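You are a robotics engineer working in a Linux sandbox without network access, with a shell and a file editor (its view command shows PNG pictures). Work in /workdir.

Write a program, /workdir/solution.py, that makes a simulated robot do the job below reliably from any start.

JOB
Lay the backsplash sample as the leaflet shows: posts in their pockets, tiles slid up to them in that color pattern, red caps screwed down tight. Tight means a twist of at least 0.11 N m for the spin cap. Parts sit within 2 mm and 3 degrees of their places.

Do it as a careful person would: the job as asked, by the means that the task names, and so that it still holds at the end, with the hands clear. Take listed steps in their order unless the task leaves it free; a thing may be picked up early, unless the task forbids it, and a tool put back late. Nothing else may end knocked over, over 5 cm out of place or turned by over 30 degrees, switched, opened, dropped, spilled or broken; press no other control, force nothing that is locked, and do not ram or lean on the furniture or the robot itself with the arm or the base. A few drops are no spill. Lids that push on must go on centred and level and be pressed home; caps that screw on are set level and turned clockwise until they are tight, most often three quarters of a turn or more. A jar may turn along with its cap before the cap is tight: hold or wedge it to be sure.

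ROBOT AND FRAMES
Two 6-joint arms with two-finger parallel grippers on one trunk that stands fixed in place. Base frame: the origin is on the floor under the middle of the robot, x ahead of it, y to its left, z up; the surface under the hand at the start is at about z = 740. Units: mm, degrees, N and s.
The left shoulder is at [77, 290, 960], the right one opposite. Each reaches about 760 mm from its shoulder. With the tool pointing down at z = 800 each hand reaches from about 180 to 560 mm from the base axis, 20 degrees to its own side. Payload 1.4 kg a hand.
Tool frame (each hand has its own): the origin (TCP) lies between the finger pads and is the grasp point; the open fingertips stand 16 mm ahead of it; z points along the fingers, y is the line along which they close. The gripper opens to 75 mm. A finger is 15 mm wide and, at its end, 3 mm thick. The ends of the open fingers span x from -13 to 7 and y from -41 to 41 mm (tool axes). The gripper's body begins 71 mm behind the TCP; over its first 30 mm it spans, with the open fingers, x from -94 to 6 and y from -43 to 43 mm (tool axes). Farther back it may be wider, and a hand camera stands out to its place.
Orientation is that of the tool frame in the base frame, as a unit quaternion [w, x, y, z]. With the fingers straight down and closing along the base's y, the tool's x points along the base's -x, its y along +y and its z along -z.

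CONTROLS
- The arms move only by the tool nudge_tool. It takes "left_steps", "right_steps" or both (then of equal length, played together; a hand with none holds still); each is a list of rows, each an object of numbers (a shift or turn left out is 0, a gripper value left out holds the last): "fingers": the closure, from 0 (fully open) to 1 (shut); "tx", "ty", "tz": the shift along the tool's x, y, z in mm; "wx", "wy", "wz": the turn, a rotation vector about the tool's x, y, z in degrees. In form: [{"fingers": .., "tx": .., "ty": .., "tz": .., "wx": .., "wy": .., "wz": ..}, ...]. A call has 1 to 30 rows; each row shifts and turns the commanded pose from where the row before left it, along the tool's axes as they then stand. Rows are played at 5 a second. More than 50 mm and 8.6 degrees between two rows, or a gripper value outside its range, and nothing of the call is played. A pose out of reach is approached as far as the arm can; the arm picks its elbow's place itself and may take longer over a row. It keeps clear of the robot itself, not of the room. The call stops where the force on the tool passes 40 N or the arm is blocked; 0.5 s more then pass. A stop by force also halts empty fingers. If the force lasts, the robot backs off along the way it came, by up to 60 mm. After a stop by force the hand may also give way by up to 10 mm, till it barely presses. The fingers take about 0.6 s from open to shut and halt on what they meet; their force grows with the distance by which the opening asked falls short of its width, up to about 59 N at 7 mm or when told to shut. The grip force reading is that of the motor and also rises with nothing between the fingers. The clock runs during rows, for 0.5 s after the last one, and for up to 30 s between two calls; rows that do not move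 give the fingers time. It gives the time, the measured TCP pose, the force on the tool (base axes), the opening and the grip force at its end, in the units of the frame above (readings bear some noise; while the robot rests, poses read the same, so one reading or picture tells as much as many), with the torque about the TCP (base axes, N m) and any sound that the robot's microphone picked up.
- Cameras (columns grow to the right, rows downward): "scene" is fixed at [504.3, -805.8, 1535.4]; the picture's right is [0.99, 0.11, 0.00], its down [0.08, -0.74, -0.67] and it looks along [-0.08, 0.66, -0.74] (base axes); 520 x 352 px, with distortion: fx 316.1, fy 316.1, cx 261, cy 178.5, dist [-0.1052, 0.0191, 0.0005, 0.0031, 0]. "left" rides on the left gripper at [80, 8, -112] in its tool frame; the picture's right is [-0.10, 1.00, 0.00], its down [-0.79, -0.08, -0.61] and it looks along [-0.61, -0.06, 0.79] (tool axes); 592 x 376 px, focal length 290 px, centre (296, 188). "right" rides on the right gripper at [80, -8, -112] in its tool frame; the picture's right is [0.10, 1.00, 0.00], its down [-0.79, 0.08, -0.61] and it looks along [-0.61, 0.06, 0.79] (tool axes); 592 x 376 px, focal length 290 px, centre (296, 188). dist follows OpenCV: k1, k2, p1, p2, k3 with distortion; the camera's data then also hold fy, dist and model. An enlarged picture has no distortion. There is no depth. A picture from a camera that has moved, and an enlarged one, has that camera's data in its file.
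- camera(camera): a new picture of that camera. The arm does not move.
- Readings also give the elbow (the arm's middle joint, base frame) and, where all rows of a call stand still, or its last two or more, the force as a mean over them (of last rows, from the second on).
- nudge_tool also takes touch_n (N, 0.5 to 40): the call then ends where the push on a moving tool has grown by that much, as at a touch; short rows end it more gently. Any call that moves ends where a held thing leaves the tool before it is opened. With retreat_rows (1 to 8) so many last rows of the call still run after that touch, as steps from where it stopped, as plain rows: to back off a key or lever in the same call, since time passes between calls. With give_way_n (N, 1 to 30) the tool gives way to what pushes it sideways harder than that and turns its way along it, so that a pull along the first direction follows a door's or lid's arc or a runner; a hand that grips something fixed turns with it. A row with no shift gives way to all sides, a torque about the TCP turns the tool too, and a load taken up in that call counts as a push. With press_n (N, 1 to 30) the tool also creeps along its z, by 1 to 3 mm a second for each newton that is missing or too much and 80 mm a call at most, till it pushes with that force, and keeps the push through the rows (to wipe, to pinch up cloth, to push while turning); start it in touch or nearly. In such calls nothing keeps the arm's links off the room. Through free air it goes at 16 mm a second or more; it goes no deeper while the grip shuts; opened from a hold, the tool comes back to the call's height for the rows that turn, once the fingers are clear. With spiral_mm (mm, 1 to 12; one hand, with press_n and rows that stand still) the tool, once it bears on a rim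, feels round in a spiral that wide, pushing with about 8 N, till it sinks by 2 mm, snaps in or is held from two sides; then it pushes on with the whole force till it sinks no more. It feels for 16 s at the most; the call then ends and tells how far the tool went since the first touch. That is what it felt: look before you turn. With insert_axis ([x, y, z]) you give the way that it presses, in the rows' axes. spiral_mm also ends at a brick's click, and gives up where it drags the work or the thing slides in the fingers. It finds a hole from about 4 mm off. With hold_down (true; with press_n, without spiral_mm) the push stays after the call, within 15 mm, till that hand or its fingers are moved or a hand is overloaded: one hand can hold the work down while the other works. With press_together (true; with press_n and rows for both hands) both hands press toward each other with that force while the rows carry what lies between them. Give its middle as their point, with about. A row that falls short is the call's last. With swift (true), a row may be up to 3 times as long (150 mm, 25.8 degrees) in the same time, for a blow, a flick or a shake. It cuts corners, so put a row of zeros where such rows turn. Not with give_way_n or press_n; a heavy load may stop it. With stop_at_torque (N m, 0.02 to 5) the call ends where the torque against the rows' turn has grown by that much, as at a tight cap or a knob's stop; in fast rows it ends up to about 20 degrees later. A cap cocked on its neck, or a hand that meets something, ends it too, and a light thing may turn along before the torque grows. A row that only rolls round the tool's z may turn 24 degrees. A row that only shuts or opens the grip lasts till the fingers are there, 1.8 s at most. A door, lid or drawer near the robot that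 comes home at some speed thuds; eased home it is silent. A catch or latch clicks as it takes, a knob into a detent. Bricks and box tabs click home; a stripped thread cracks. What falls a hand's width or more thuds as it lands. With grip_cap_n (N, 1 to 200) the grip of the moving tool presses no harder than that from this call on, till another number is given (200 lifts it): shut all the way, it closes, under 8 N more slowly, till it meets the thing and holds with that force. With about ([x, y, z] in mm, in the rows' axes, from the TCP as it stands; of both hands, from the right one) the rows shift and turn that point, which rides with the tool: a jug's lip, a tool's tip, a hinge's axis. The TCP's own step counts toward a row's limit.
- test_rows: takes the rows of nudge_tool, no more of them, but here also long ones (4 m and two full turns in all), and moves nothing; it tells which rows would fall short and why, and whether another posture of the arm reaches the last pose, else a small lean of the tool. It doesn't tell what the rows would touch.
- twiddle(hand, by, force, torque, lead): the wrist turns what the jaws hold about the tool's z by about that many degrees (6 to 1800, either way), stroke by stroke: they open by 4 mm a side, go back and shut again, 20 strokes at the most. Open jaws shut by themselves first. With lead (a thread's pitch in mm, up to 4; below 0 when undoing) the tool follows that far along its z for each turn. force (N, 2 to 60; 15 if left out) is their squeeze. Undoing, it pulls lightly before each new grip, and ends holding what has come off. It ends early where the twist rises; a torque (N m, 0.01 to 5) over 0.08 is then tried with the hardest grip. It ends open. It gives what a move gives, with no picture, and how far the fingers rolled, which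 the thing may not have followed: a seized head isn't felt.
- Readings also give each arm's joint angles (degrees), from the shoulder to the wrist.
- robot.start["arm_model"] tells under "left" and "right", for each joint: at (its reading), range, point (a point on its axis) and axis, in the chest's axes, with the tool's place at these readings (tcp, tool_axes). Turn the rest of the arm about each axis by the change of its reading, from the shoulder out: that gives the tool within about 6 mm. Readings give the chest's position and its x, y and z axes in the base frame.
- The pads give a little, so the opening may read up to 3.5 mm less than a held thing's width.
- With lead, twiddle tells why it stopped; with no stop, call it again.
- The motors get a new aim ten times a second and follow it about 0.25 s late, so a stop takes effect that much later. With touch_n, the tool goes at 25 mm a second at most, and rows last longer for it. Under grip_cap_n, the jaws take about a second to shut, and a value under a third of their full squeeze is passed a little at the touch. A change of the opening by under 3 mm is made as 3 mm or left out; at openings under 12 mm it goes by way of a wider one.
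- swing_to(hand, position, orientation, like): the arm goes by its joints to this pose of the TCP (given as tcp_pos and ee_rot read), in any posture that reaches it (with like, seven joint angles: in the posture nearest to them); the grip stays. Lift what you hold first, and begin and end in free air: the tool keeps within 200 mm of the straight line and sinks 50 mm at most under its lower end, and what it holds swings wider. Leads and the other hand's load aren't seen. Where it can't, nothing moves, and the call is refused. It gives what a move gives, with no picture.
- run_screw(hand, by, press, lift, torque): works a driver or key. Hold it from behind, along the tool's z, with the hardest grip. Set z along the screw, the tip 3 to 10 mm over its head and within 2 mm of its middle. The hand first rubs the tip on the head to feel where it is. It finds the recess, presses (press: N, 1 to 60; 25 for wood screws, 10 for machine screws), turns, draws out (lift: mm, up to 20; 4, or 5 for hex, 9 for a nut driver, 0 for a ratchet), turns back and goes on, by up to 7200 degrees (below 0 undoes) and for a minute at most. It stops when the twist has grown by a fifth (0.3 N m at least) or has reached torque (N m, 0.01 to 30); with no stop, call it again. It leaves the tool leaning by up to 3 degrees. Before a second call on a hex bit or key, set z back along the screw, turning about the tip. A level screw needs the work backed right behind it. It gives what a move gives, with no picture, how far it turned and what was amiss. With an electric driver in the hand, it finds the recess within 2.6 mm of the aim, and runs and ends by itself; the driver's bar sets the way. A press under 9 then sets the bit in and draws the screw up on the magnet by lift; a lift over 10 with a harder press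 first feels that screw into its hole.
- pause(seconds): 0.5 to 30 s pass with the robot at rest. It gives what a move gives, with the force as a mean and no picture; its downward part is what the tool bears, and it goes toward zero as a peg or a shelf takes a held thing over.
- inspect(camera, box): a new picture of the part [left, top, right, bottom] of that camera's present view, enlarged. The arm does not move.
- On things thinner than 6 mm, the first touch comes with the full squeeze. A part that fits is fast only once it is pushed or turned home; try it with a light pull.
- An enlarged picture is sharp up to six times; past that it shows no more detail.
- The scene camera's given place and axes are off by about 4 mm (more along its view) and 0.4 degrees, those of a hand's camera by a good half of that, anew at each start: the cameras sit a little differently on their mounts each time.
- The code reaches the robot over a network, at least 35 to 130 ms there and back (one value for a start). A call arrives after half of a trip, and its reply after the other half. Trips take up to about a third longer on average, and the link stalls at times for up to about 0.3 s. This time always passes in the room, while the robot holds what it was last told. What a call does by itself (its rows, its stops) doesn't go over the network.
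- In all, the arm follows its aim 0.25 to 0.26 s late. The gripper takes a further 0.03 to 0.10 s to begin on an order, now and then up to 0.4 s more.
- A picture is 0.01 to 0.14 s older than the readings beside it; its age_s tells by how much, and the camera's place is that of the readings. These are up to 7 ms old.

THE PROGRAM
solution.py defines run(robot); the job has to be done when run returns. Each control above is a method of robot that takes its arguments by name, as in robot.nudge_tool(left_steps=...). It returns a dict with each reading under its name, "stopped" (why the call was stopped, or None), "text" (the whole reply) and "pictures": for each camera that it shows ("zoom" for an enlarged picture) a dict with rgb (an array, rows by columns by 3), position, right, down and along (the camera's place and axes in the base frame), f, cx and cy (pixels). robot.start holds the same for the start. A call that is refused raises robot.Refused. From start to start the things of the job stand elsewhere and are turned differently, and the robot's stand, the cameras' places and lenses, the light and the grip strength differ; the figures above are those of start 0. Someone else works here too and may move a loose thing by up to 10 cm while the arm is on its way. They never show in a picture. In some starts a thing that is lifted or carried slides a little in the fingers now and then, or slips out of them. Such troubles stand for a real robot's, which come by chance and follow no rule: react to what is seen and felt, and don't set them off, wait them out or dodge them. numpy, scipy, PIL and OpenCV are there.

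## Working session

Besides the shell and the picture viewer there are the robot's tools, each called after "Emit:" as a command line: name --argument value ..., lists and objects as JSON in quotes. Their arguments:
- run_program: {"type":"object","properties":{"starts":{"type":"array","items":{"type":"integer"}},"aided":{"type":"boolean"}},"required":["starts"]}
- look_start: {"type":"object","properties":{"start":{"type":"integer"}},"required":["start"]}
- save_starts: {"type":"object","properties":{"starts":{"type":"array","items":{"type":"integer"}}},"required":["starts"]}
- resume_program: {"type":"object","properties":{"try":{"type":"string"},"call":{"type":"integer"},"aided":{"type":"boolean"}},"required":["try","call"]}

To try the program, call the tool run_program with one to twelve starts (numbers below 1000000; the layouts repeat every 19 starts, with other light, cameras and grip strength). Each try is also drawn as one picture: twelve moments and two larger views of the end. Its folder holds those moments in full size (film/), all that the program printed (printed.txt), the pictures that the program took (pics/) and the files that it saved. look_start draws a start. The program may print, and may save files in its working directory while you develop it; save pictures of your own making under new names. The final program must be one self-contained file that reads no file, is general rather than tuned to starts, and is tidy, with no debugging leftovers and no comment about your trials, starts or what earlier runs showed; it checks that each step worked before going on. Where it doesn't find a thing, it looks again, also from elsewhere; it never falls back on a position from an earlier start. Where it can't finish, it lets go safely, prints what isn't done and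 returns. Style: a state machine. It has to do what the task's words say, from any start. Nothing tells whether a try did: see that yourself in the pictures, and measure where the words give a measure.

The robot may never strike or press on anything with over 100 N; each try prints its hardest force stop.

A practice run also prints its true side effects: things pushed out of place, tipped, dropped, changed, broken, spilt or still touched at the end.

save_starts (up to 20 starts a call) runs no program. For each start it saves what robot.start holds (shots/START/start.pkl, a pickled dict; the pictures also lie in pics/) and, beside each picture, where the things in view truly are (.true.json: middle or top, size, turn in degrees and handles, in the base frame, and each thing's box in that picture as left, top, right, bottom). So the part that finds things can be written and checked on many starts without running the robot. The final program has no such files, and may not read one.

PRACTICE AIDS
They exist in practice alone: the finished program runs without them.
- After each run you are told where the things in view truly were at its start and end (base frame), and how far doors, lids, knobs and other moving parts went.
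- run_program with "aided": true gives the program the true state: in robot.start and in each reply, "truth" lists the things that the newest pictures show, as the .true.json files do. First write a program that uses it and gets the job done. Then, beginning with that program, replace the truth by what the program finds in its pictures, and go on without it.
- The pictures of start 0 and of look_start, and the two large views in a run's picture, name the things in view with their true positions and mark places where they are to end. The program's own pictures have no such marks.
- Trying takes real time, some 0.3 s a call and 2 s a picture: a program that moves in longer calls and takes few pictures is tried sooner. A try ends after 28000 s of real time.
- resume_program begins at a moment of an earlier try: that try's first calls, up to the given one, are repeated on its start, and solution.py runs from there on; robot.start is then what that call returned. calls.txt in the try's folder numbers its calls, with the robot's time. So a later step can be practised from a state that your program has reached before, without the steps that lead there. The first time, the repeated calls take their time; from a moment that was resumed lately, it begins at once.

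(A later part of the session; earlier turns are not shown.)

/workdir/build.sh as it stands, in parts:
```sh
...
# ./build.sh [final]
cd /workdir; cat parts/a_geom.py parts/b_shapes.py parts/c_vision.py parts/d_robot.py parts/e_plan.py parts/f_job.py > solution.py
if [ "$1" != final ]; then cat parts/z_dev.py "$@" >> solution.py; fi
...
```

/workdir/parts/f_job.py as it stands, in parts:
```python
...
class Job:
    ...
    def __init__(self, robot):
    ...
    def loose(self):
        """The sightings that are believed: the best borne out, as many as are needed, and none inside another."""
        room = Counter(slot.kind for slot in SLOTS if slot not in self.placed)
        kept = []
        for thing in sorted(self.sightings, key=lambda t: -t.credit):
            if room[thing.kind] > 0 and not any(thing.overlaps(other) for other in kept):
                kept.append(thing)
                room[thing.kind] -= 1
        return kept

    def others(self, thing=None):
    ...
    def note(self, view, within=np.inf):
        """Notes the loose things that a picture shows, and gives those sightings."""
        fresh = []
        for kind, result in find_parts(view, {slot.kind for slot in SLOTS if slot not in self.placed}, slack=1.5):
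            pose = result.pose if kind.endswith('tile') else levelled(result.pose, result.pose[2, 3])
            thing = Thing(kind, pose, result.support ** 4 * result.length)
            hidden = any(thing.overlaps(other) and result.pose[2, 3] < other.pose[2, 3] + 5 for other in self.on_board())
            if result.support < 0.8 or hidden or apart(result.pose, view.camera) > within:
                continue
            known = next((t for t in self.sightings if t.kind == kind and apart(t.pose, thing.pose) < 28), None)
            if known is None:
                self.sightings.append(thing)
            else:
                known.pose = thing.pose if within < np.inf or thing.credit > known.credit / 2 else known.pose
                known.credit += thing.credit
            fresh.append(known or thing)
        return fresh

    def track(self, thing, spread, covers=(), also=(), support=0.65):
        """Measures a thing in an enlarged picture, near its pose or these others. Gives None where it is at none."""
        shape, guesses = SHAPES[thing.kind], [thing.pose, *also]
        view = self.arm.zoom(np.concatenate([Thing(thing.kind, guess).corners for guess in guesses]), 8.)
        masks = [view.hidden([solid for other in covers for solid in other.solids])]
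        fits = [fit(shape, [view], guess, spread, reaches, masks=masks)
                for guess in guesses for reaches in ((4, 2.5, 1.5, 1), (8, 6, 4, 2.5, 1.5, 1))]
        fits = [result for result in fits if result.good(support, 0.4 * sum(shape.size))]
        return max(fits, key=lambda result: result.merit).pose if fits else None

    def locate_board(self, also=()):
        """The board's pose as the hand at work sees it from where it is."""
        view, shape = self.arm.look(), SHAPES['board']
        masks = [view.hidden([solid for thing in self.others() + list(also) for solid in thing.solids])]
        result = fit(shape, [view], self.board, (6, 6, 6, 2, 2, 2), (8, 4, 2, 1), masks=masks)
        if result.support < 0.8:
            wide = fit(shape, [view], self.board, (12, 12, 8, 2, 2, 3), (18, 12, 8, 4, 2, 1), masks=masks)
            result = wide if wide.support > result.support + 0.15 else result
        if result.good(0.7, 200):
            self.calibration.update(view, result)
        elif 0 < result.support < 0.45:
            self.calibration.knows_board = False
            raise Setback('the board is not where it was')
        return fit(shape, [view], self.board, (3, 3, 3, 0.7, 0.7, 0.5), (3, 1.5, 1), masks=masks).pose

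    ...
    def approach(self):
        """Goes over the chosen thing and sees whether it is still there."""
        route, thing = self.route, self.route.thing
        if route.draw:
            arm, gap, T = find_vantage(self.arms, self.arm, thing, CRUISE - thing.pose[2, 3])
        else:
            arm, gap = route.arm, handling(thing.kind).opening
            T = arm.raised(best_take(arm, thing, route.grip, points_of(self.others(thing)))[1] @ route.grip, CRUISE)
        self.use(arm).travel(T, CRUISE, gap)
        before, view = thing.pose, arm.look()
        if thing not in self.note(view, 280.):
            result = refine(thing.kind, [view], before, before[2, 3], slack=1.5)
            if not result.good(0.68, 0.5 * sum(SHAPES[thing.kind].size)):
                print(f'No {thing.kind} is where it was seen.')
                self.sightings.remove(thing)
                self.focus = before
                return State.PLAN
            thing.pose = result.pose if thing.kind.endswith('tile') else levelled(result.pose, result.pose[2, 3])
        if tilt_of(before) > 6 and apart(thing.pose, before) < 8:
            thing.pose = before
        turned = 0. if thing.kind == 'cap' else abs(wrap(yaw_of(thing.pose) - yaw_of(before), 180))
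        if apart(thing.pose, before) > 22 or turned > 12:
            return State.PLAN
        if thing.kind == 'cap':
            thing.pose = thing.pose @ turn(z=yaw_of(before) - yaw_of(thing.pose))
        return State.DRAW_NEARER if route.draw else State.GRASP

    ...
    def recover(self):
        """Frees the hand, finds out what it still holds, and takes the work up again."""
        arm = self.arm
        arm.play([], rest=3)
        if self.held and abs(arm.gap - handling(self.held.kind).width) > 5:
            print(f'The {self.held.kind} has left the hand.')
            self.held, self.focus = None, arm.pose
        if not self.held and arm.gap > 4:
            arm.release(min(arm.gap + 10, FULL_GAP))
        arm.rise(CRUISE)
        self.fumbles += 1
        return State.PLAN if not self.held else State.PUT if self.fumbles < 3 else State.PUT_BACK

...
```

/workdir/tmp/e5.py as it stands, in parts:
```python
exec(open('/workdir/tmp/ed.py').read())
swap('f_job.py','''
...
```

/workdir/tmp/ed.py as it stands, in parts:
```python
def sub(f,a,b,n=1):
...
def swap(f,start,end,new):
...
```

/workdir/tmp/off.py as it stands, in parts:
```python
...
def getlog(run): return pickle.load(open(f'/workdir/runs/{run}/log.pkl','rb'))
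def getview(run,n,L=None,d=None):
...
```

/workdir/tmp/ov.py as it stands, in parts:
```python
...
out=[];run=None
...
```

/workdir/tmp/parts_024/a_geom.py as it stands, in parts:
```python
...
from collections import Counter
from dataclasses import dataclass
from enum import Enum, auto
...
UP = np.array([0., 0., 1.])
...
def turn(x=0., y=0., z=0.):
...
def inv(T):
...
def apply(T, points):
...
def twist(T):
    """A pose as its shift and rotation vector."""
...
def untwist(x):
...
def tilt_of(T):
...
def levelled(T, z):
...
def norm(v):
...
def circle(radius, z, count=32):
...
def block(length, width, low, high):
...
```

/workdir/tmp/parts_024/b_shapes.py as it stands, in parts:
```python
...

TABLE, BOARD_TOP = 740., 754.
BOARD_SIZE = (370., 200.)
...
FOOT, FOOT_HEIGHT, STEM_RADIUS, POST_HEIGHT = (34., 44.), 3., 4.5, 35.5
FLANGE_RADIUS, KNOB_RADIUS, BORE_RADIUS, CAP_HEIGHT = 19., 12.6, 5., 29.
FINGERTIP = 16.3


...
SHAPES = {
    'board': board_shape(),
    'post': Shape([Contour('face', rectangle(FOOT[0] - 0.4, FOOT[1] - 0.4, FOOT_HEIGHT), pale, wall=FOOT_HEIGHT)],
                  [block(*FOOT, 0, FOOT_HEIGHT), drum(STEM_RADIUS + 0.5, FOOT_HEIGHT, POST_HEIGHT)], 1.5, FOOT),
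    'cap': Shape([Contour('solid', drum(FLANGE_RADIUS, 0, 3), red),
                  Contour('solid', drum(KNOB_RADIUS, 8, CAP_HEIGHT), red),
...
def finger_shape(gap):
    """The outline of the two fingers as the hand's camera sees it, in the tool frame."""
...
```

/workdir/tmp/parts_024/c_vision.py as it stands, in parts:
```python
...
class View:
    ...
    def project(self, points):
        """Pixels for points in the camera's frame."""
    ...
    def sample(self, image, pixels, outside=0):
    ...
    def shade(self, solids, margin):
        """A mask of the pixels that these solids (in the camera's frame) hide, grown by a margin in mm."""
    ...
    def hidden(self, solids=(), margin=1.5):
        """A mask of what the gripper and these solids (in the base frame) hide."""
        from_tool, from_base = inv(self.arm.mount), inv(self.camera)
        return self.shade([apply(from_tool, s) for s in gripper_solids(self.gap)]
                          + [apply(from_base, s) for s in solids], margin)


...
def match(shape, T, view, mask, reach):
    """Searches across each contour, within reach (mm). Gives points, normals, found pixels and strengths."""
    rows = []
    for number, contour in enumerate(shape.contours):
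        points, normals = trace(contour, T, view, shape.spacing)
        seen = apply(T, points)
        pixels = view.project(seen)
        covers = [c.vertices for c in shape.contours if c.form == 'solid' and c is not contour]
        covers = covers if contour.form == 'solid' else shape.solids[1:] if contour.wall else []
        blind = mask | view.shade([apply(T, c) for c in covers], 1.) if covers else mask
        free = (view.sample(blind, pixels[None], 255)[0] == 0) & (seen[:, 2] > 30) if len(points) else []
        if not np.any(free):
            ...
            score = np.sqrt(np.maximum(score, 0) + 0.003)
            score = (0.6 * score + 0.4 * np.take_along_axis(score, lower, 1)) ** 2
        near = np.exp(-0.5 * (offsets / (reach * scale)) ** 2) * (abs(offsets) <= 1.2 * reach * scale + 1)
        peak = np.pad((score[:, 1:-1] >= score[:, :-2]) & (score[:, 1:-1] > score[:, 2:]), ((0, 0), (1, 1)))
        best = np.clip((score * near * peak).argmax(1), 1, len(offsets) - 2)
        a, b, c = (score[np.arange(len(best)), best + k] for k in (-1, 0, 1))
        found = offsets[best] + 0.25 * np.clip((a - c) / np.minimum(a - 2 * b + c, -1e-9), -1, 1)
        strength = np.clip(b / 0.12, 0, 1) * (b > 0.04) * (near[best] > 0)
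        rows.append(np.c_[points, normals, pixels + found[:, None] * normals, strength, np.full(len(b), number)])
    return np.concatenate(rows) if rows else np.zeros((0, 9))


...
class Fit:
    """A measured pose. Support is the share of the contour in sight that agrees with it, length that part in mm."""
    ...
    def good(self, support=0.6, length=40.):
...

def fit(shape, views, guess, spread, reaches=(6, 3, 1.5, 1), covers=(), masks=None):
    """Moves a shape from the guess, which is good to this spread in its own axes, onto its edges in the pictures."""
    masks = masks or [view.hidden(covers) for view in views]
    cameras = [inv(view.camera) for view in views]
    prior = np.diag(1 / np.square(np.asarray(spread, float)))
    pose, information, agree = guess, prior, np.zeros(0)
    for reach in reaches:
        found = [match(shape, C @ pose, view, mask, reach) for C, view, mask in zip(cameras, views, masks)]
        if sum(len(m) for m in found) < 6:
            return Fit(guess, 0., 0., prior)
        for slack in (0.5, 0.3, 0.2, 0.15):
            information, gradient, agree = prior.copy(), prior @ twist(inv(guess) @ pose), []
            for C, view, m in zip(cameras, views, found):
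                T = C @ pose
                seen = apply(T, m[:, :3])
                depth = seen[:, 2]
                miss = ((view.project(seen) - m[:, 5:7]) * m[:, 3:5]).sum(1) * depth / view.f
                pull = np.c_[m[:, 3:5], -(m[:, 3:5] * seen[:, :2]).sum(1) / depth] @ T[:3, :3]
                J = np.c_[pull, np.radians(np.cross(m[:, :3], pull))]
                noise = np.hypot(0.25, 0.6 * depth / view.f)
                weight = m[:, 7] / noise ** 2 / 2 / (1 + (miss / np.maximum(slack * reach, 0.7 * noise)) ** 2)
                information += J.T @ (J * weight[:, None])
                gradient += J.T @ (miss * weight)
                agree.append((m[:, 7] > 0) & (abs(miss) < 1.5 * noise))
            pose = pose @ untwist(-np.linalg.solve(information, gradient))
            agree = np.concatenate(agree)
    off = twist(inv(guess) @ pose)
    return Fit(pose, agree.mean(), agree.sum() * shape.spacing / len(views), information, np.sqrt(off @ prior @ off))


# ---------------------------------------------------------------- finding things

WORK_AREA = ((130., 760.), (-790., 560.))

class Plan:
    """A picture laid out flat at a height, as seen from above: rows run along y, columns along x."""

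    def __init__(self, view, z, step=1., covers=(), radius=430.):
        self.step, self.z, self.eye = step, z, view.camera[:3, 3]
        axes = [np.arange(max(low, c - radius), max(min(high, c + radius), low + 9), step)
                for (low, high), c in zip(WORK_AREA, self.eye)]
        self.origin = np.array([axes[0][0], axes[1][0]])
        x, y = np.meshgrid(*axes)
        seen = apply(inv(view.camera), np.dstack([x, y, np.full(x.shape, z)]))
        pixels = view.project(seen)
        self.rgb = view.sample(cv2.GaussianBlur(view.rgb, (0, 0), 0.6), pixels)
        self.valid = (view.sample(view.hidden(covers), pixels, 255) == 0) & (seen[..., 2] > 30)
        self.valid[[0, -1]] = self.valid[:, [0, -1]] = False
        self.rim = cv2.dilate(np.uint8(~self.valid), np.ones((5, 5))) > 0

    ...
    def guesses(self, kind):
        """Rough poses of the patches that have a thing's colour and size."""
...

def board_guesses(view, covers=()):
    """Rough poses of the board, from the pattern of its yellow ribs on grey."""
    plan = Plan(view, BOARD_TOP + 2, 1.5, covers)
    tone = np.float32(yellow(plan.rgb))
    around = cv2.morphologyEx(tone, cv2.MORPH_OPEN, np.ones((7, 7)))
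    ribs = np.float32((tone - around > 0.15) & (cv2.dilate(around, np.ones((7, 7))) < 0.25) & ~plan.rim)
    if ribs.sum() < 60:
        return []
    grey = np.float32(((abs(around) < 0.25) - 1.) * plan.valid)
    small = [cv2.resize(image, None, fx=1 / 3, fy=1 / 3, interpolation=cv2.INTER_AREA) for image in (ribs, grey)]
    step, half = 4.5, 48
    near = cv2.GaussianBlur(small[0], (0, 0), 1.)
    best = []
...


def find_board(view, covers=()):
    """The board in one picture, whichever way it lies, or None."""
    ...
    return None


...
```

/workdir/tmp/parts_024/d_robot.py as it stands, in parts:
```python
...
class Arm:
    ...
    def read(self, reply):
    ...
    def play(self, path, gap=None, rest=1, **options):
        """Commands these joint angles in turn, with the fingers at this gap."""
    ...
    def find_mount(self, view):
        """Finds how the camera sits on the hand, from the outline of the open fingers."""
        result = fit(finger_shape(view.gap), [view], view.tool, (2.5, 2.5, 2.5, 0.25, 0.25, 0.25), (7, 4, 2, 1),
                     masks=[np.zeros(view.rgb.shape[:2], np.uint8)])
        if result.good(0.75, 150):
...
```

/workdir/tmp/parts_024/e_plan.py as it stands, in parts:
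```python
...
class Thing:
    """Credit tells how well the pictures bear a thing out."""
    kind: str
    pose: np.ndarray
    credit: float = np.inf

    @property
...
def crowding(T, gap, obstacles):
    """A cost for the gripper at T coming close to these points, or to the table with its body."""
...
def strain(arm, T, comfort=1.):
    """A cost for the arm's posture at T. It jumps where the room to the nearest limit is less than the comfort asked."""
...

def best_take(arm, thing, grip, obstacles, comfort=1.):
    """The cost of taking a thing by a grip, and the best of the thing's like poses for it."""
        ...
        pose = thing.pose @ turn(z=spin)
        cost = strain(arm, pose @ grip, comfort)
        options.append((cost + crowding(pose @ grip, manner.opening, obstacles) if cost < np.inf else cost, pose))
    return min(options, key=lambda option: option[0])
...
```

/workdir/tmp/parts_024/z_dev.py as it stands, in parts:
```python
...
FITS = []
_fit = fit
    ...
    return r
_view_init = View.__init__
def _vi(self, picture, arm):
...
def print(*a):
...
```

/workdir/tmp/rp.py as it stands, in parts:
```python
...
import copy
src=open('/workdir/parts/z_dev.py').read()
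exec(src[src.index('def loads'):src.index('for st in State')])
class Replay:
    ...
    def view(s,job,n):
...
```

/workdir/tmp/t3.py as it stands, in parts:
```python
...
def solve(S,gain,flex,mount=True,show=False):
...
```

View /workdir/tmp/m.png

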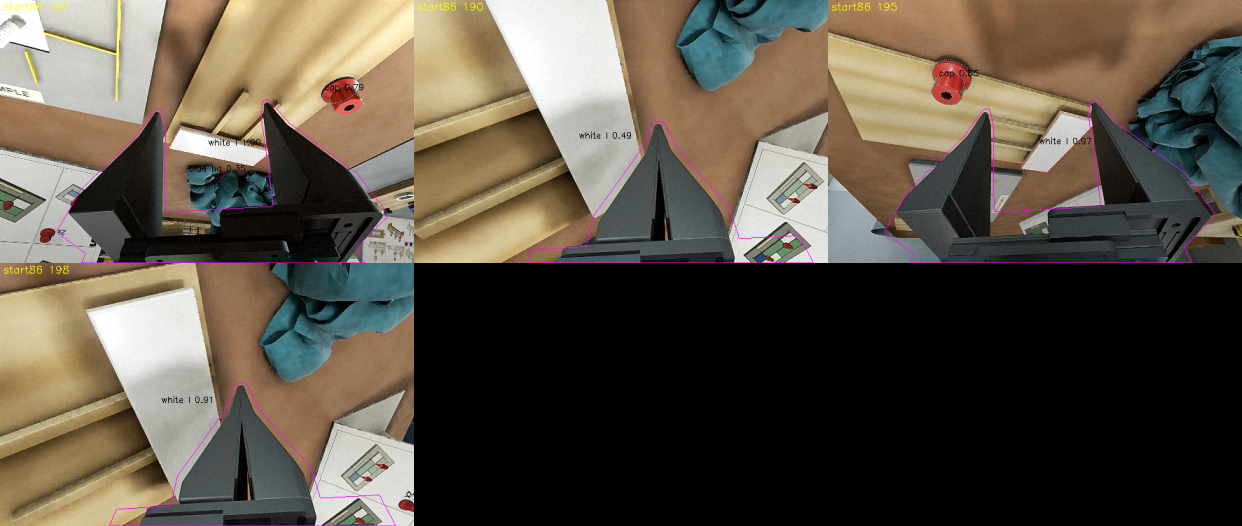

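```bash
cd /workdir && cp -r parts tmp/parts_025 && python3 - <<'E'
exec(open('/workdir/tmp/ed.py').read())
# single view fit
swap('c_vision.py','def fit(shape, views','\n\n# ---------------------------------------------------------------- finding things','''def is_hollow(view, T):
    """Whether the foot of a post at T (in the camera's frame) is darker than what lies round it, like a pocket."""
    ring = circle(1., 0., 24)
    ring /= abs(ring).max(1, keepdims=True)
    rings = np.array([ring * (FOOT[0] / 2 + d, FOOT[1] / 2 + d, 0) + FOOT_HEIGHT * UP for d in (-4, 7)])
    inside, outside = view.sample(view.rgb, view.project(apply(T, rings)))[..., 2] + 10
    return np.median(inside / outside) < 0.8


def fit(shape, view, guess, spread, reaches, mask):
    """Moves a shape from the guess, which is good to this spread in its own axes, onto its edges in a picture."""
    from_base, prior = inv(view.camera), np.diag(1 / np.square(np.asarray(spread, float)))
    pose = guess
    for reach in reaches:
        points, normals, pixels, strength = np.hsplit(match(shape, from_base @ pose, view, mask, reach), (3, 5, 7))
        if len(points) < 6:
            return Fit(guess, 0., 0., prior)
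        for slack in (0.5, 0.3, 0.2, 0.15):
            T = from_base @ pose
            seen = apply(T, points)
            depth = seen[:, 2]
            miss = ((view.project(seen) - pixels) * normals).sum(1) * depth / view.f
            pull = np.c_[normals, -(normals * seen[:, :2]).sum(1) / depth] @ T[:3, :3]
            J = np.c_[pull, np.radians(np.cross(points, pull))]
            noise = np.hypot(0.25, 0.6 * depth / view.f)
            weight = strength[:, 0] / noise ** 2 / 2 / (1 + (miss / np.maximum(slack * reach, 0.7 * noise)) ** 2)
            information = prior + J.T @ (J * weight[:, None])
            gradient = prior @ twist(inv(guess) @ pose) + J.T @ (miss * weight)
            pose = pose @ untwist(-np.linalg.solve(information, gradient))
    if shape is SHAPES['post'] and is_hollow(view, from_base @ pose):
        return Fit(guess, 0., 0., prior)
    agree, off = (strength[:, 0] > 0) & (abs(miss) < 1.5 * noise), twist(inv(guess) @ pose)
    return Fit(pose, agree.mean(), agree.sum() * shape.spacing, information, np.sqrt(off @ prior @ off))
''')
sub('c_vision.py','for number, contour in enumerate(shape.contours):','for contour in shape.contours:')
sub('c_vision.py','strength, np.full(len(b), number)])','strength])')
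sub('c_vision.py','np.zeros((0, 9))','np.zeros((0, 8))')
sub('c_vision.py','''        """A mask of what the gripper and these solids (in the base frame) hide."""''','''        """A mask of what the gripper, the robot's stand and these solids (in the base frame) hide."""''')
sub('c_vision.py','for s in solids], margin)','for s in (*solids, *STAND_SOLIDS)], margin)')
sub('c_vision.py','def __init__(self, view, z, step=1., covers=(), radius=430.):','def __init__(self, view, z, step=1., radius=430.):')
sub('c_vision.py','view.sample(view.hidden(covers), pixels, 255)','view.sample(view.hidden(), pixels, 255)')
sub('c_vision.py','def board_guesses(view, covers=()):','def board_guesses(view):')
sub('c_vision.py','Plan(view, BOARD_TOP + 2, 1.5, covers)','Plan(view, BOARD_TOP + 2, 1.5)')
swap('c_vision.py','def find_board(view, covers=()):',None,'''def find_board(view):
    """The board in one picture, whichever way it lies, or None."""
    fits = [fit(SHAPES['board'], view, guess, (15, 15, 12, 4, 4, 4), (14, 10, 6, 3, 2), view.hidden())
            for guess in board_guesses(view)]
    fits.sort(key=lambda f: -f.support)
    if fits and fits[0].good(0.7, 450) and fits[0].support > fits[1].support + 0.04:
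        return fits[0]
    return None


def refine(kind, view, rough, height):
    """Fits a loose thing that stands upright near a rough pose, with its underside at about this height."""
    shape, pose, mask = SHAPES[kind], levelled(rough, height), view.hidden()
    if kind.endswith('tile'):
        return fit(shape, view, pose, (10, 10, 6, 2.25, 2.25, 8), (8, 4, 2, 1.5), mask)
    starts = [pose @ turn(z=90), pose] if kind == 'post' else [pose]
    fits = [fit(shape, view, start, (10, 10, 6, 10, 10, 20), (8, 6, 4, 2.5, 1.5, 1), mask) for start in starts]
    return max(fits, key=lambda f: f.support - 0.04 * f.surprise ** 2)


def find_parts(view, kinds):
    """The loose things of these kinds that a picture shows, as pairs of kind and fit."""
    found, plans = [], {}
    for kind in kinds:
        underside, level = {'post': (744., 747.), 'cap': (744., 757.)}.get(kind, (BOARD_TOP, BOARD_TOP + 7))
        if level not in plans:
            plans[level] = Plan(view, level)
        for rough in plans[level].guesses(kind):
            result = refine(kind, view, rough, underside)
            if result.good(0.6, 0.9 * sum(SHAPES[kind].size)) and result.surprise < 4:
                found.append((kind, result))
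    return found
''')
sub('b_shapes.py','FINGERTIP = 16.3\n','STAND_SOLIDS = [block(100, 30, 850, 856) + (116, y, 0) for y in range(-420, 421, 30)]\n')
sub('b_shapes.py','TABLE, BOARD_TOP = 740., 754.','TABLE, BOARD_TOP = 740., 754.')
sub('d_robot.py','''        result = fit(finger_shape(view.gap), [view], view.tool, (2.5, 2.5, 2.5, 0.25, 0.25, 0.25), (7, 4, 2, 1),
                     masks=[np.zeros(view.rgb.shape[:2], np.uint8)])''','''        result = fit(finger_shape(view.gap), view, view.tool, (2.5, 2.5, 2.5, 0.25, 0.25, 0.25), (7, 4, 2, 1),
                     view.shade([], 0.))''')
sub('f_job.py',', slack=1.5):',"):")
sub('f_job.py',"refine(thing.kind, [view], before, before[2, 3], slack=1.5)","refine(thing.kind, view, before, before[2, 3])")
sub('f_job.py',"masks = [view.hidden([solid for other in covers for solid in other.solids])]","mask = view.hidden([solid for other in covers for solid in other.solids])")
sub('f_job.py',"fit(shape, [view], guess, spread, reaches, masks=masks)","fit(shape, view, guess, spread, reaches, mask)")
sub('f_job.py',"masks = [view.hidden([solid for thing in self.others() + list(also) for solid in thing.solids])]","mask = view.hidden([solid for thing in self.others() + list(also) for solid in thing.solids])")
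sub('f_job.py',"fit(shape, [view], self.board","fit(shape, view, self.board",0)
sub('f_job.py',"masks=masks)","mask)",0)
# failures
sub('a_geom.py','from dataclasses import dataclass','from dataclasses import dataclass, field')
sub('e_plan.py','''    """Credit tells how well the pictures bear a thing out."""
    kind: str
    pose: np.ndarray
    credit: float = np.inf
''','''    """Credit tells how well the pictures bear a thing out; failures are the tool's poses at tries that went wrong."""
    kind: str
    pose: np.ndarray
    credit: float = np.inf
    failures: list = field(default_factory=list)
''')
sub('e_plan.py','''        cost = strain(arm, pose @ grip, comfort)
        options.append((cost + crowding(pose @ grip, manner.opening, obstacles) if cost < np.inf else cost, pose))''','''        T = pose @ grip
        cost = strain(arm, T, comfort) + 6 * sum(norm(twist(inv(T) @ failure)[3:]) < 25 for failure in thing.failures)
        options.append((cost + crowding(T, manner.opening, obstacles) if cost < np.inf else cost, pose))''')
sub('f_job.py','key=lambda t: -t.credit)','key=lambda t: -t.credit / 4 ** len(t.failures))')
sub('f_job.py','''        arm.play([], rest=3)
''','''        arm.play([], rest=3)
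        if self.route and self.route.thing and not self.held:
            self.route.thing.failures.append(arm.pose)
''')
# harness
swap('z_dev.py','def fit(shape, views','_view_init','''def fit(shape, v, guess, spread, reaches, mask):
    r = _fit(shape, v, guess, spread, reaches, mask)
    kind = [k for k, s in SHAPES.items() if s is shape]
    FITS.append(dict(kind=kind[0] if kind else None, guess=guess, spread=spread, reaches=reaches, res=r.__dict__,
                     views=[dict(n=v.n, hand=v.arm.hand, q=v.q, gap=v.gap, tool=v.tool, mount=v.arm.mount.copy(), f=v.f)]))
    return r
''')
E
grep -n FINGERTIP parts/*.py; ./build.sh; cd tmp; cat > t49.py <<'E'
from rp import *
for run,ns in (('025_start60',(28,32,42,46,56,61,66)),('025_start57',(26,45))):
  L=getlog(run)
  for n in ns:
    F=[f for f in L['fits'] if f['views'][0]['n']==n]
    for f in F:
        v=getview(run,n,L,f['views'][0]); r=fit(SHAPES['post'],v,f['guess'],f['spread'],f['reaches'],v.hidden())
        print(run,n,'old %.2f %.0f'%(f['res']['support'],f['res']['length']),round(tilt_of(f['res']['pose'])),'new %.2f %.0f'%(r.support,r.length),round(tilt_of(r.pose)),r.pose[:3,3])
E
python3 t49.py; python3 ov.py 3 0.5 025_start60 25-44
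```

```text
025_start60 28 old 0.82 82 22 new 1.00 34 1 [196.33 209.21 748.33]
025_start60 28 old 0.82 82 22 new 1.00 34 1 [196.33 209.21 748.33]
025_start60 32 old 0.25 22 1 new 0.78 21 1 [198.65 213.18 744.86]
025_start60 32 old 0.38 39 1 new 1.00 26 1 [198.33 209.29 744.56]
025_start60 42 old 0.48 50 1 new 1.00 30 1 [196.96 209.48 749.13]
025_start60 42 old 0.78 68 23 new 1.00 30 1 [196.96 209.48 749.13]
025_start60 46 old 0.39 39 1 new 0.82 21 1 [198.46 213.1  744.7 ]
025_start60 46 old 0.33 36 3 new 0.82 21 1 [198.46 213.1  744.7 ]
025_start60 56 old 0.80 78 27 new 1.00 38 1 [197.08 209.97 748.75]
025_start60 56 old 0.80 78 27 new 1.00 38 1 [197.08 209.97 748.75]
025_start60 61 old 1.00 135 2 new 1.00 135 2 [195.32 213.47 745.07]
025_start60 61 old 1.00 135 2 new 1.00 135 2 [195.32 213.47 745.07]
025_start60 66 old 1.00 87 1 new 1.00 87 1 [195.64 209.88 747.13]
025_start60 66 old 1.00 87 1 new 1.00 87 1 [195.64 209.88 747.13]
025_start57 26 old 1.00 118 2 new 0.00 0 0 [343.83 -31.9  761.33]
025_start57 26 old 1.00 118 2 new 0.00 0 0 [343.83 -31.9  761.33]
025_start57 45 old 1.00 124 5 new 0.00 0 0 [342.06 -27.48 758.08]
025_start57 45 old 1.00 124 5 new 0.00 0 0 [342.06 -27.48 758.08]
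```

View /workdir/tmp/m.png

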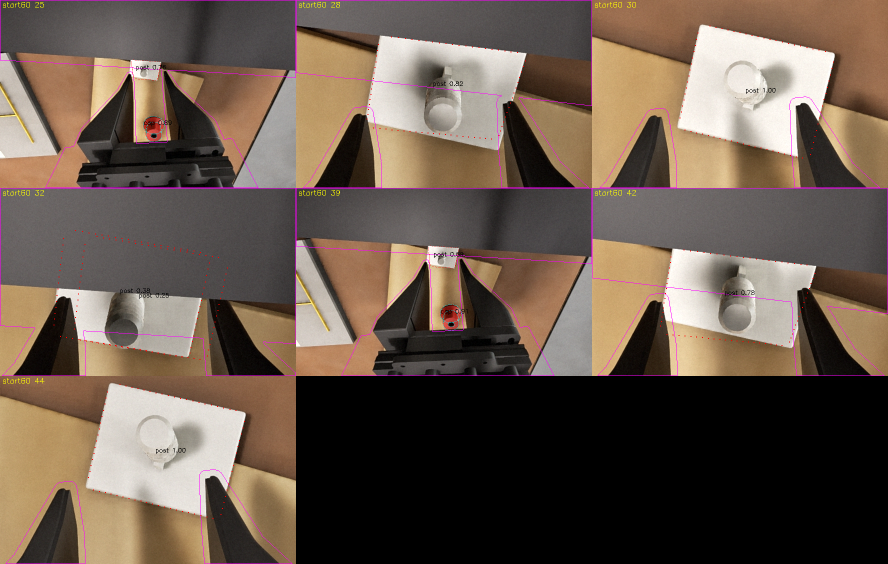

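```bash
cd /workdir && python3 - <<'E'
exec(open('/workdir/tmp/ed.py').read())
sub('b_shapes.py','STAND_SOLIDS = [block(100, 30, 850, 856) + (116, y, 0) for y in range(-420, 421, 30)]\n',
'STAND_FRONT, STAND_TOP = 163., 855.\nSTAND_SOLIDS = [block(100, 30, STAND_TOP - 5, STAND_TOP) + (STAND_FRONT - 50, y, 0) for y in range(-420, 421, 30)]\n')
sub('e_plan.py','def best_take(','''def screened(arm, T, thing):
    """Whether the robot's stand hides some of a thing from the camera, with the tool hovering over T."""
    x, _, z = apply(T, arm.mount[:3, 3]) + 28 * UP
    return x + (thing.pose[0, 3] - 30 - x) * (z - STAND_TOP) / (z - thing.pose[2, 3]) < STAND_FRONT


def best_take(''')
sub('e_plan.py','''        options.append((cost + crowding(T, manner.opening, obstacles) if cost < np.inf else cost, pose))''','''        if cost < np.inf:
            cost += crowding(T, manner.opening, obstacles) + 20 * screened(arm, T, thing)
        options.append((cost, pose))''')
E
./build.sh; cd tmp; cat t12.py | head -40; time python3 t12.py 3 0 11 12 14 2>&1 | cut -c1-200
```

```text
from off import *
from lay import layout
import time
def mkarms():
    cal=Calibration();cal.state[:]=0;arms=[]
    for h in SIDE:
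        a=Arm.__new__(Arm);a.hand=h;a.calibration=cal;a.mount=frame(np.array([[-.1*SIDE[h],1,0],[-.79,-.08*SIDE[h],-.61],[-.61,-.06*SIDE[h],.79]]).T,(80,8*SIDE[h],-112));a.blind={};a.caution=0;a.q=MID_POSTURE;a.gap=75
        a.first_view=View(dict(rgb=np.zeros((376,592,3)),f=290,cx=296,cy=188),a);arms.append(a)
    return cal,arms
def sim(s):
    cal,arms=mkarms();T=layout(s);b=[t for t in T if 'backer' in t['name']][0]
    cal.state[26:]=*b['centre'][:2],b['yaw'];cal.knows_board=True
    j=Job.__new__(Job);j.calibration=cal;j.arms=arms;j.arm=arms[0];j.placed={};j.done=set();j.tries=0;j.sightings=[];j.vacated=[]
    for t in T:
        k={'leveling post':'post','spin cap':'cap'}.get(t['name'],t['name'])
        if k in SHAPES: j.sightings.append(Thing(k,flat(*t['centre'][:2],t['centre'][2]-t['size'][2]/2,t['yaw']),100))
    if s==3: j.sightings.append(Thing('post',flat(197,212,743,30),100))
    out=[];t0=time.time()
    while True:
        try: st=j.plan()
        except Setback as e: out.append(str(e));break
        if st is not State.APPROACH: out.append(st.name);break
        r=j.route;k=r.thing.kind;nm=k[0]+(k.split()[1][0] if ' ' in k else '')
        if r.draw:
            a,g,t=find_shove(arms,j.arm,toward_robot(r.thing),r.draw+3,points_of(j.others(r.thing)));find_vantage(arms,a,r.thing,82)
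            out.append('%s:draw%d(%d,g%d)'%(nm,r.draw,180-tilt_of(t),g));r.thing.pose=shift(*toward_robot(r.thing)[:3,0]*r.draw)@r.thing.pose;continue
        j.vacated+=[r.thing.pose[:3,3]]*k.endswith('tile');j.arm=r.arm;c,way=best_put(r.arm,k,r.grip,j.board,r.ways,points_of([o for o in j.others(r.thing) if k!='cap' or o.kind!='post']),.4)
        d='%s:%s%.0f p%.0f'%(nm,r.arm.hand[0].upper(),r.cost,np.degrees(np.arcsin(r.grip[2,0])))+(' l%.0f'%tilt_of(way[-1]) if tilt_of(way[-1])>1 else '')
        if r.aside: r.thing.pose=j.board@shift(z=3)@way[-1];d+=' ASIDE'
        else:
            j.forget(r.thing);sl=r.slot
            if sl.row:
                a,g,t=find_shove(arms,j.arm,j.board@flat(sl.x,sl.row*73.4,0,-90*sl.row),32,points_of(j.others()));d+=' s%s%.0f%s'%('' if a is j.arm else '*',180-tilt_of(t),'g' if g else '')
            if k=='cap':
                a,g,f,l=find_strokes(arms,j.arm,flat(*apply(j.board,(sl.x,0,13)),0));d+=' t%s%.0f/%d'%('' if a is j.arm else '*',180-tilt_of(g),f-l)
            find_vantage(arms,j.arm,Thing(k,j.board@sl.home),62)
            j.placed[sl]=sl.home;j.done.add(sl);j.tries=0
        out.append(d)
    print(s,'%.0fs'%(time.time()-t0),' | '.join(out))
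if __name__=='__main__':
3 9s p:L13 p22 | p:R0 p0 | gl:L3 p-18 s*0 | wl:L1 p0 s16 | bh:R0 p0 s0 | wh:R0 p0 s0 | gl:R0 p0 s0 | c:L0 p0 t0/180 | c:R0 p0 t0/180 | FINISH
0 10s p:L0 p0 | p:R0 p0 | gl:L1 p0 s0g | wl:L6 p0 ASIDE | wl:R1 p0 s0 | bh:R0 p0 s0 | wh:R0 p0 s8 | gl:R0 p0 s0 | c:R0 p0 t0/180 | c:L0 p0 t0/180 | FINISH
11 8s p:R0 p0 | p:R0 p0 | gl:R2 p-18 s0 | wl:L7 p-10 ASIDE | wl:R1 p0 s0 | bh:R0 p0 s0 | wh:R0 p0 s0 | gl:R1 p-18 s0 | c:R0 p0 t0/180 | c:R2 p-25 t0/180 | FINISH
12 5s p:L0 p0 | p:R0 p0 | gl:L1 p0 s0 | wl:L2 p-18 s*0 | bh:R0 p0 s0 | wh:R0 p0 s0 | gl:R0 p0 s0 | c:L0 p0 t0/180 | c:R0 p0 t0/180 | FINISH
14 5s p:R0 p0 | p:L0 p0 | gl:L1 p0 s12 | wl:L1 p0 s0 | bh:R1 p-18 s*0 | wh:R0 p0 s0 | gl:R0 p0 s0 | c:L0 p0 t0/180 | c:R0 p0 t0/180 | FINISH
real	0m38.427s
user	0m38.156s
sys	0m0.262s
```

```bash
cd /workdir && grep -l "left the" runs/*/log.txt | while read f; do echo $f; grep -h "left the hand\|left the tool" $f | cut -c1-110; done; ls runs | wc -l; grep -h "is where it was seen" runs/02[0-5]*/log.txt | cut -c1-100 | head; awk -F'[][ ]' '$2>=255 && $2<=300' runs/025_start62/log.txt | cut -c1-200
```

```text
runs/015_start12/log.txt
[832 1199s] !! nudge_tool {'stopped in row 4 (right hand)': 'the held thing left the tool; the commanded pose 
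[832 1199s] >> Setback in SCREW: the right arm was stopped: stopped in row 4 (right hand): the held thing left
[867 1255s] !! nudge_tool {'stopped in row 4 (right hand)': 'the held thing left the tool; the commanded pose 
[867 1255s] >> Setback in SCREW: the right arm was stopped: stopped in row 4 (right hand): the held thing left
runs/022_start24/log.txt
[175 244s] !! nudge_tool {'stopped in row 2 (right hand)': 'the held thing left the tool; the commanded pose i
[175 244s] >> Setback in PUT: the right arm was stopped: stopped in row 2 (right hand): the held thing left th
[176 245s] >> The green long tile has left the hand.
runs/022_start26/log.txt
[250 333s] !! nudge_tool {'stopped in row 6 (left hand)': 'the held thing left the tool; the commanded pose is
[250 333s] >> Setback in PUT: the left arm was stopped: stopped in row 6 (left hand): the held thing left the 
[251 334s] >> The white long tile has left the hand.
runs/023_start45/log.txt
[206 282s] !! nudge_tool {'stopped in row 5 (left hand)': 'the held thing left the tool; the commanded pose is
[206 282s] >> Setback in PUT: the left arm was stopped: stopped in row 5 (left hand): the held thing left the 
[207 283s] >> The white long tile has left the hand.
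[244 338s] !! nudge_tool {'stopped in row 5 (right hand)': 'the held thing left the tool; the commanded pose i
[244 338s] >> Setback in PUT: the right arm was stopped: stopped in row 5 (right hand): the held thing left th
[245 339s] >> The white long tile has left the hand.
runs/024_start74/log.txt
[274 400s] !! nudge_tool {'stopped in row 6 (right hand)': 'the held thing left the tool; the commanded pose i
[274 400s] >> Setback in PUT: the right arm was stopped: stopped in row 6 (right hand): the held thing left th
[275 401s] >> The blue half tile has left the hand.
runs/025_start62/log.txt
[266 359s] !! nudge_tool {'stopped in row 6 (right hand)': 'the held thing left the tool; the commanded pose i
[266 359s] >> Setback in PUT: the right arm was stopped: stopped in row 6 (right hand): the held thing left th
[267 360s] >> The green long tile has left the hand.
84
[25 37s] >> No post is where it was seen.
[295 393s] >> No green long tile is where it was seen.
[25 38s] >> No post is where it was seen.
[56 83s] >> No post is where it was seen.
[92 137s] >> No white long tile is where it was seen.
[448 587s] >> No cap is where it was seen.
[467 619s] >> No cap is where it was seen.
[486 650s] >> No cap is where it was seen.
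[255 344s]  track white h [ 0.2  0.4 -0.6  0.   0.  -0.1] s1.00 l195 s1.00 l195 s1.00 l195 s1.00 l195 s0.36 l75 s1.00 l195 s0.38 l78 s0.38 l78 s0.32 l69 s0.38 l78
[255 344s]  MEASURE front left white half tile [ 0.2  0.4 -0.6  0.   0.  -0.1]
[255 344s] >> The front left white half tile is in place.
[255 344s] route front middle green long tile from [ 519.3 -457.5  753. ] cost 0.10 right grip [-10.8   0.   17.7] pitch 0 
[255 344s] APPROACH right
[258 349s] GRASP right
[260 351s]  track green l [-0.3  0.   0.7  0.   0.4  0.1] s0.99 l387 s0.99 l387
[265 357s] PUT right
[266 359s] !! nudge_tool {'stopped in row 6 (right hand)': 'the held thing left the tool; the commanded pose is now the measured one'} stopped in row 6 (right hand): the held thing left the tool; the 
[266 359s] >> Setback in PUT: the right arm was stopped: stopped in row 6 (right hand): the held thing left the tool; the commanded pose is now the measured one.
[266 359s] RECOVER right
[267 360s] >> The green long tile has left the hand.
[268 361s] SURVEY right
[271 367s] board [ 400.4 -166.8] 92.07 [('cap', 316, 126, 740, 893), ('cap', 434, -539, 751, 427), ('green l', 521, -455, 752, 354)] rest []
[271 367s] route front middle green long tile from [ 521.1 -455.2  752. ] cost 0.09 right grip [-10.8   0.   17.7] pitch 0 
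[271 367s] APPROACH right
[274 372s] GRASP right
[276 373s]  track green l [-0.4  0.2 -0.1 -0.   0.5 -0. ] s0.96 l375 s0.98 l381
[279 378s] PUT right
[283 388s]  track green l [ 0.2 -0.   3.2  0.  -1.8  0.5] s0.74 l225 s0.74 l225
[284 388s]  board [ 0.  -0.   0.4  0.  -0.2  0.1] s1.00 l140
[289 392s]  track green l [ 0.2  0.1  0.4  0.1 -0.6  0.1] s0.72 l219 s0.72 l219
[290 392s]  board [-0.  -0.6  0.6  0.  -0.2  0.1] s1.00 l124
[294 400s] CHECK right
[297 405s]  board [-0.3  0.   0.1 -0.  -0.1 -0.2] s1.00 l228
[298 405s]  track green l [-0.1 -0.6 -0.9 -0.5  0.1 -0.5] s0.28 l96 s1.00 l366 s1.00 l366 s1.00 l366 s0.67 l246 s0.67 l246 s0.72 l264 s1.00 l366 s0.70 l258 s1.00 l366 s0.67 l246 s0.67 l246
[298 405s]  MEASURE front middle green long tile [ -0.1 -22.6  -0.9  -0.5   0.1  -0.5]
[298 405s] SLIDE right
[298 405s]  shove right 0.00 tilt 0.00
```

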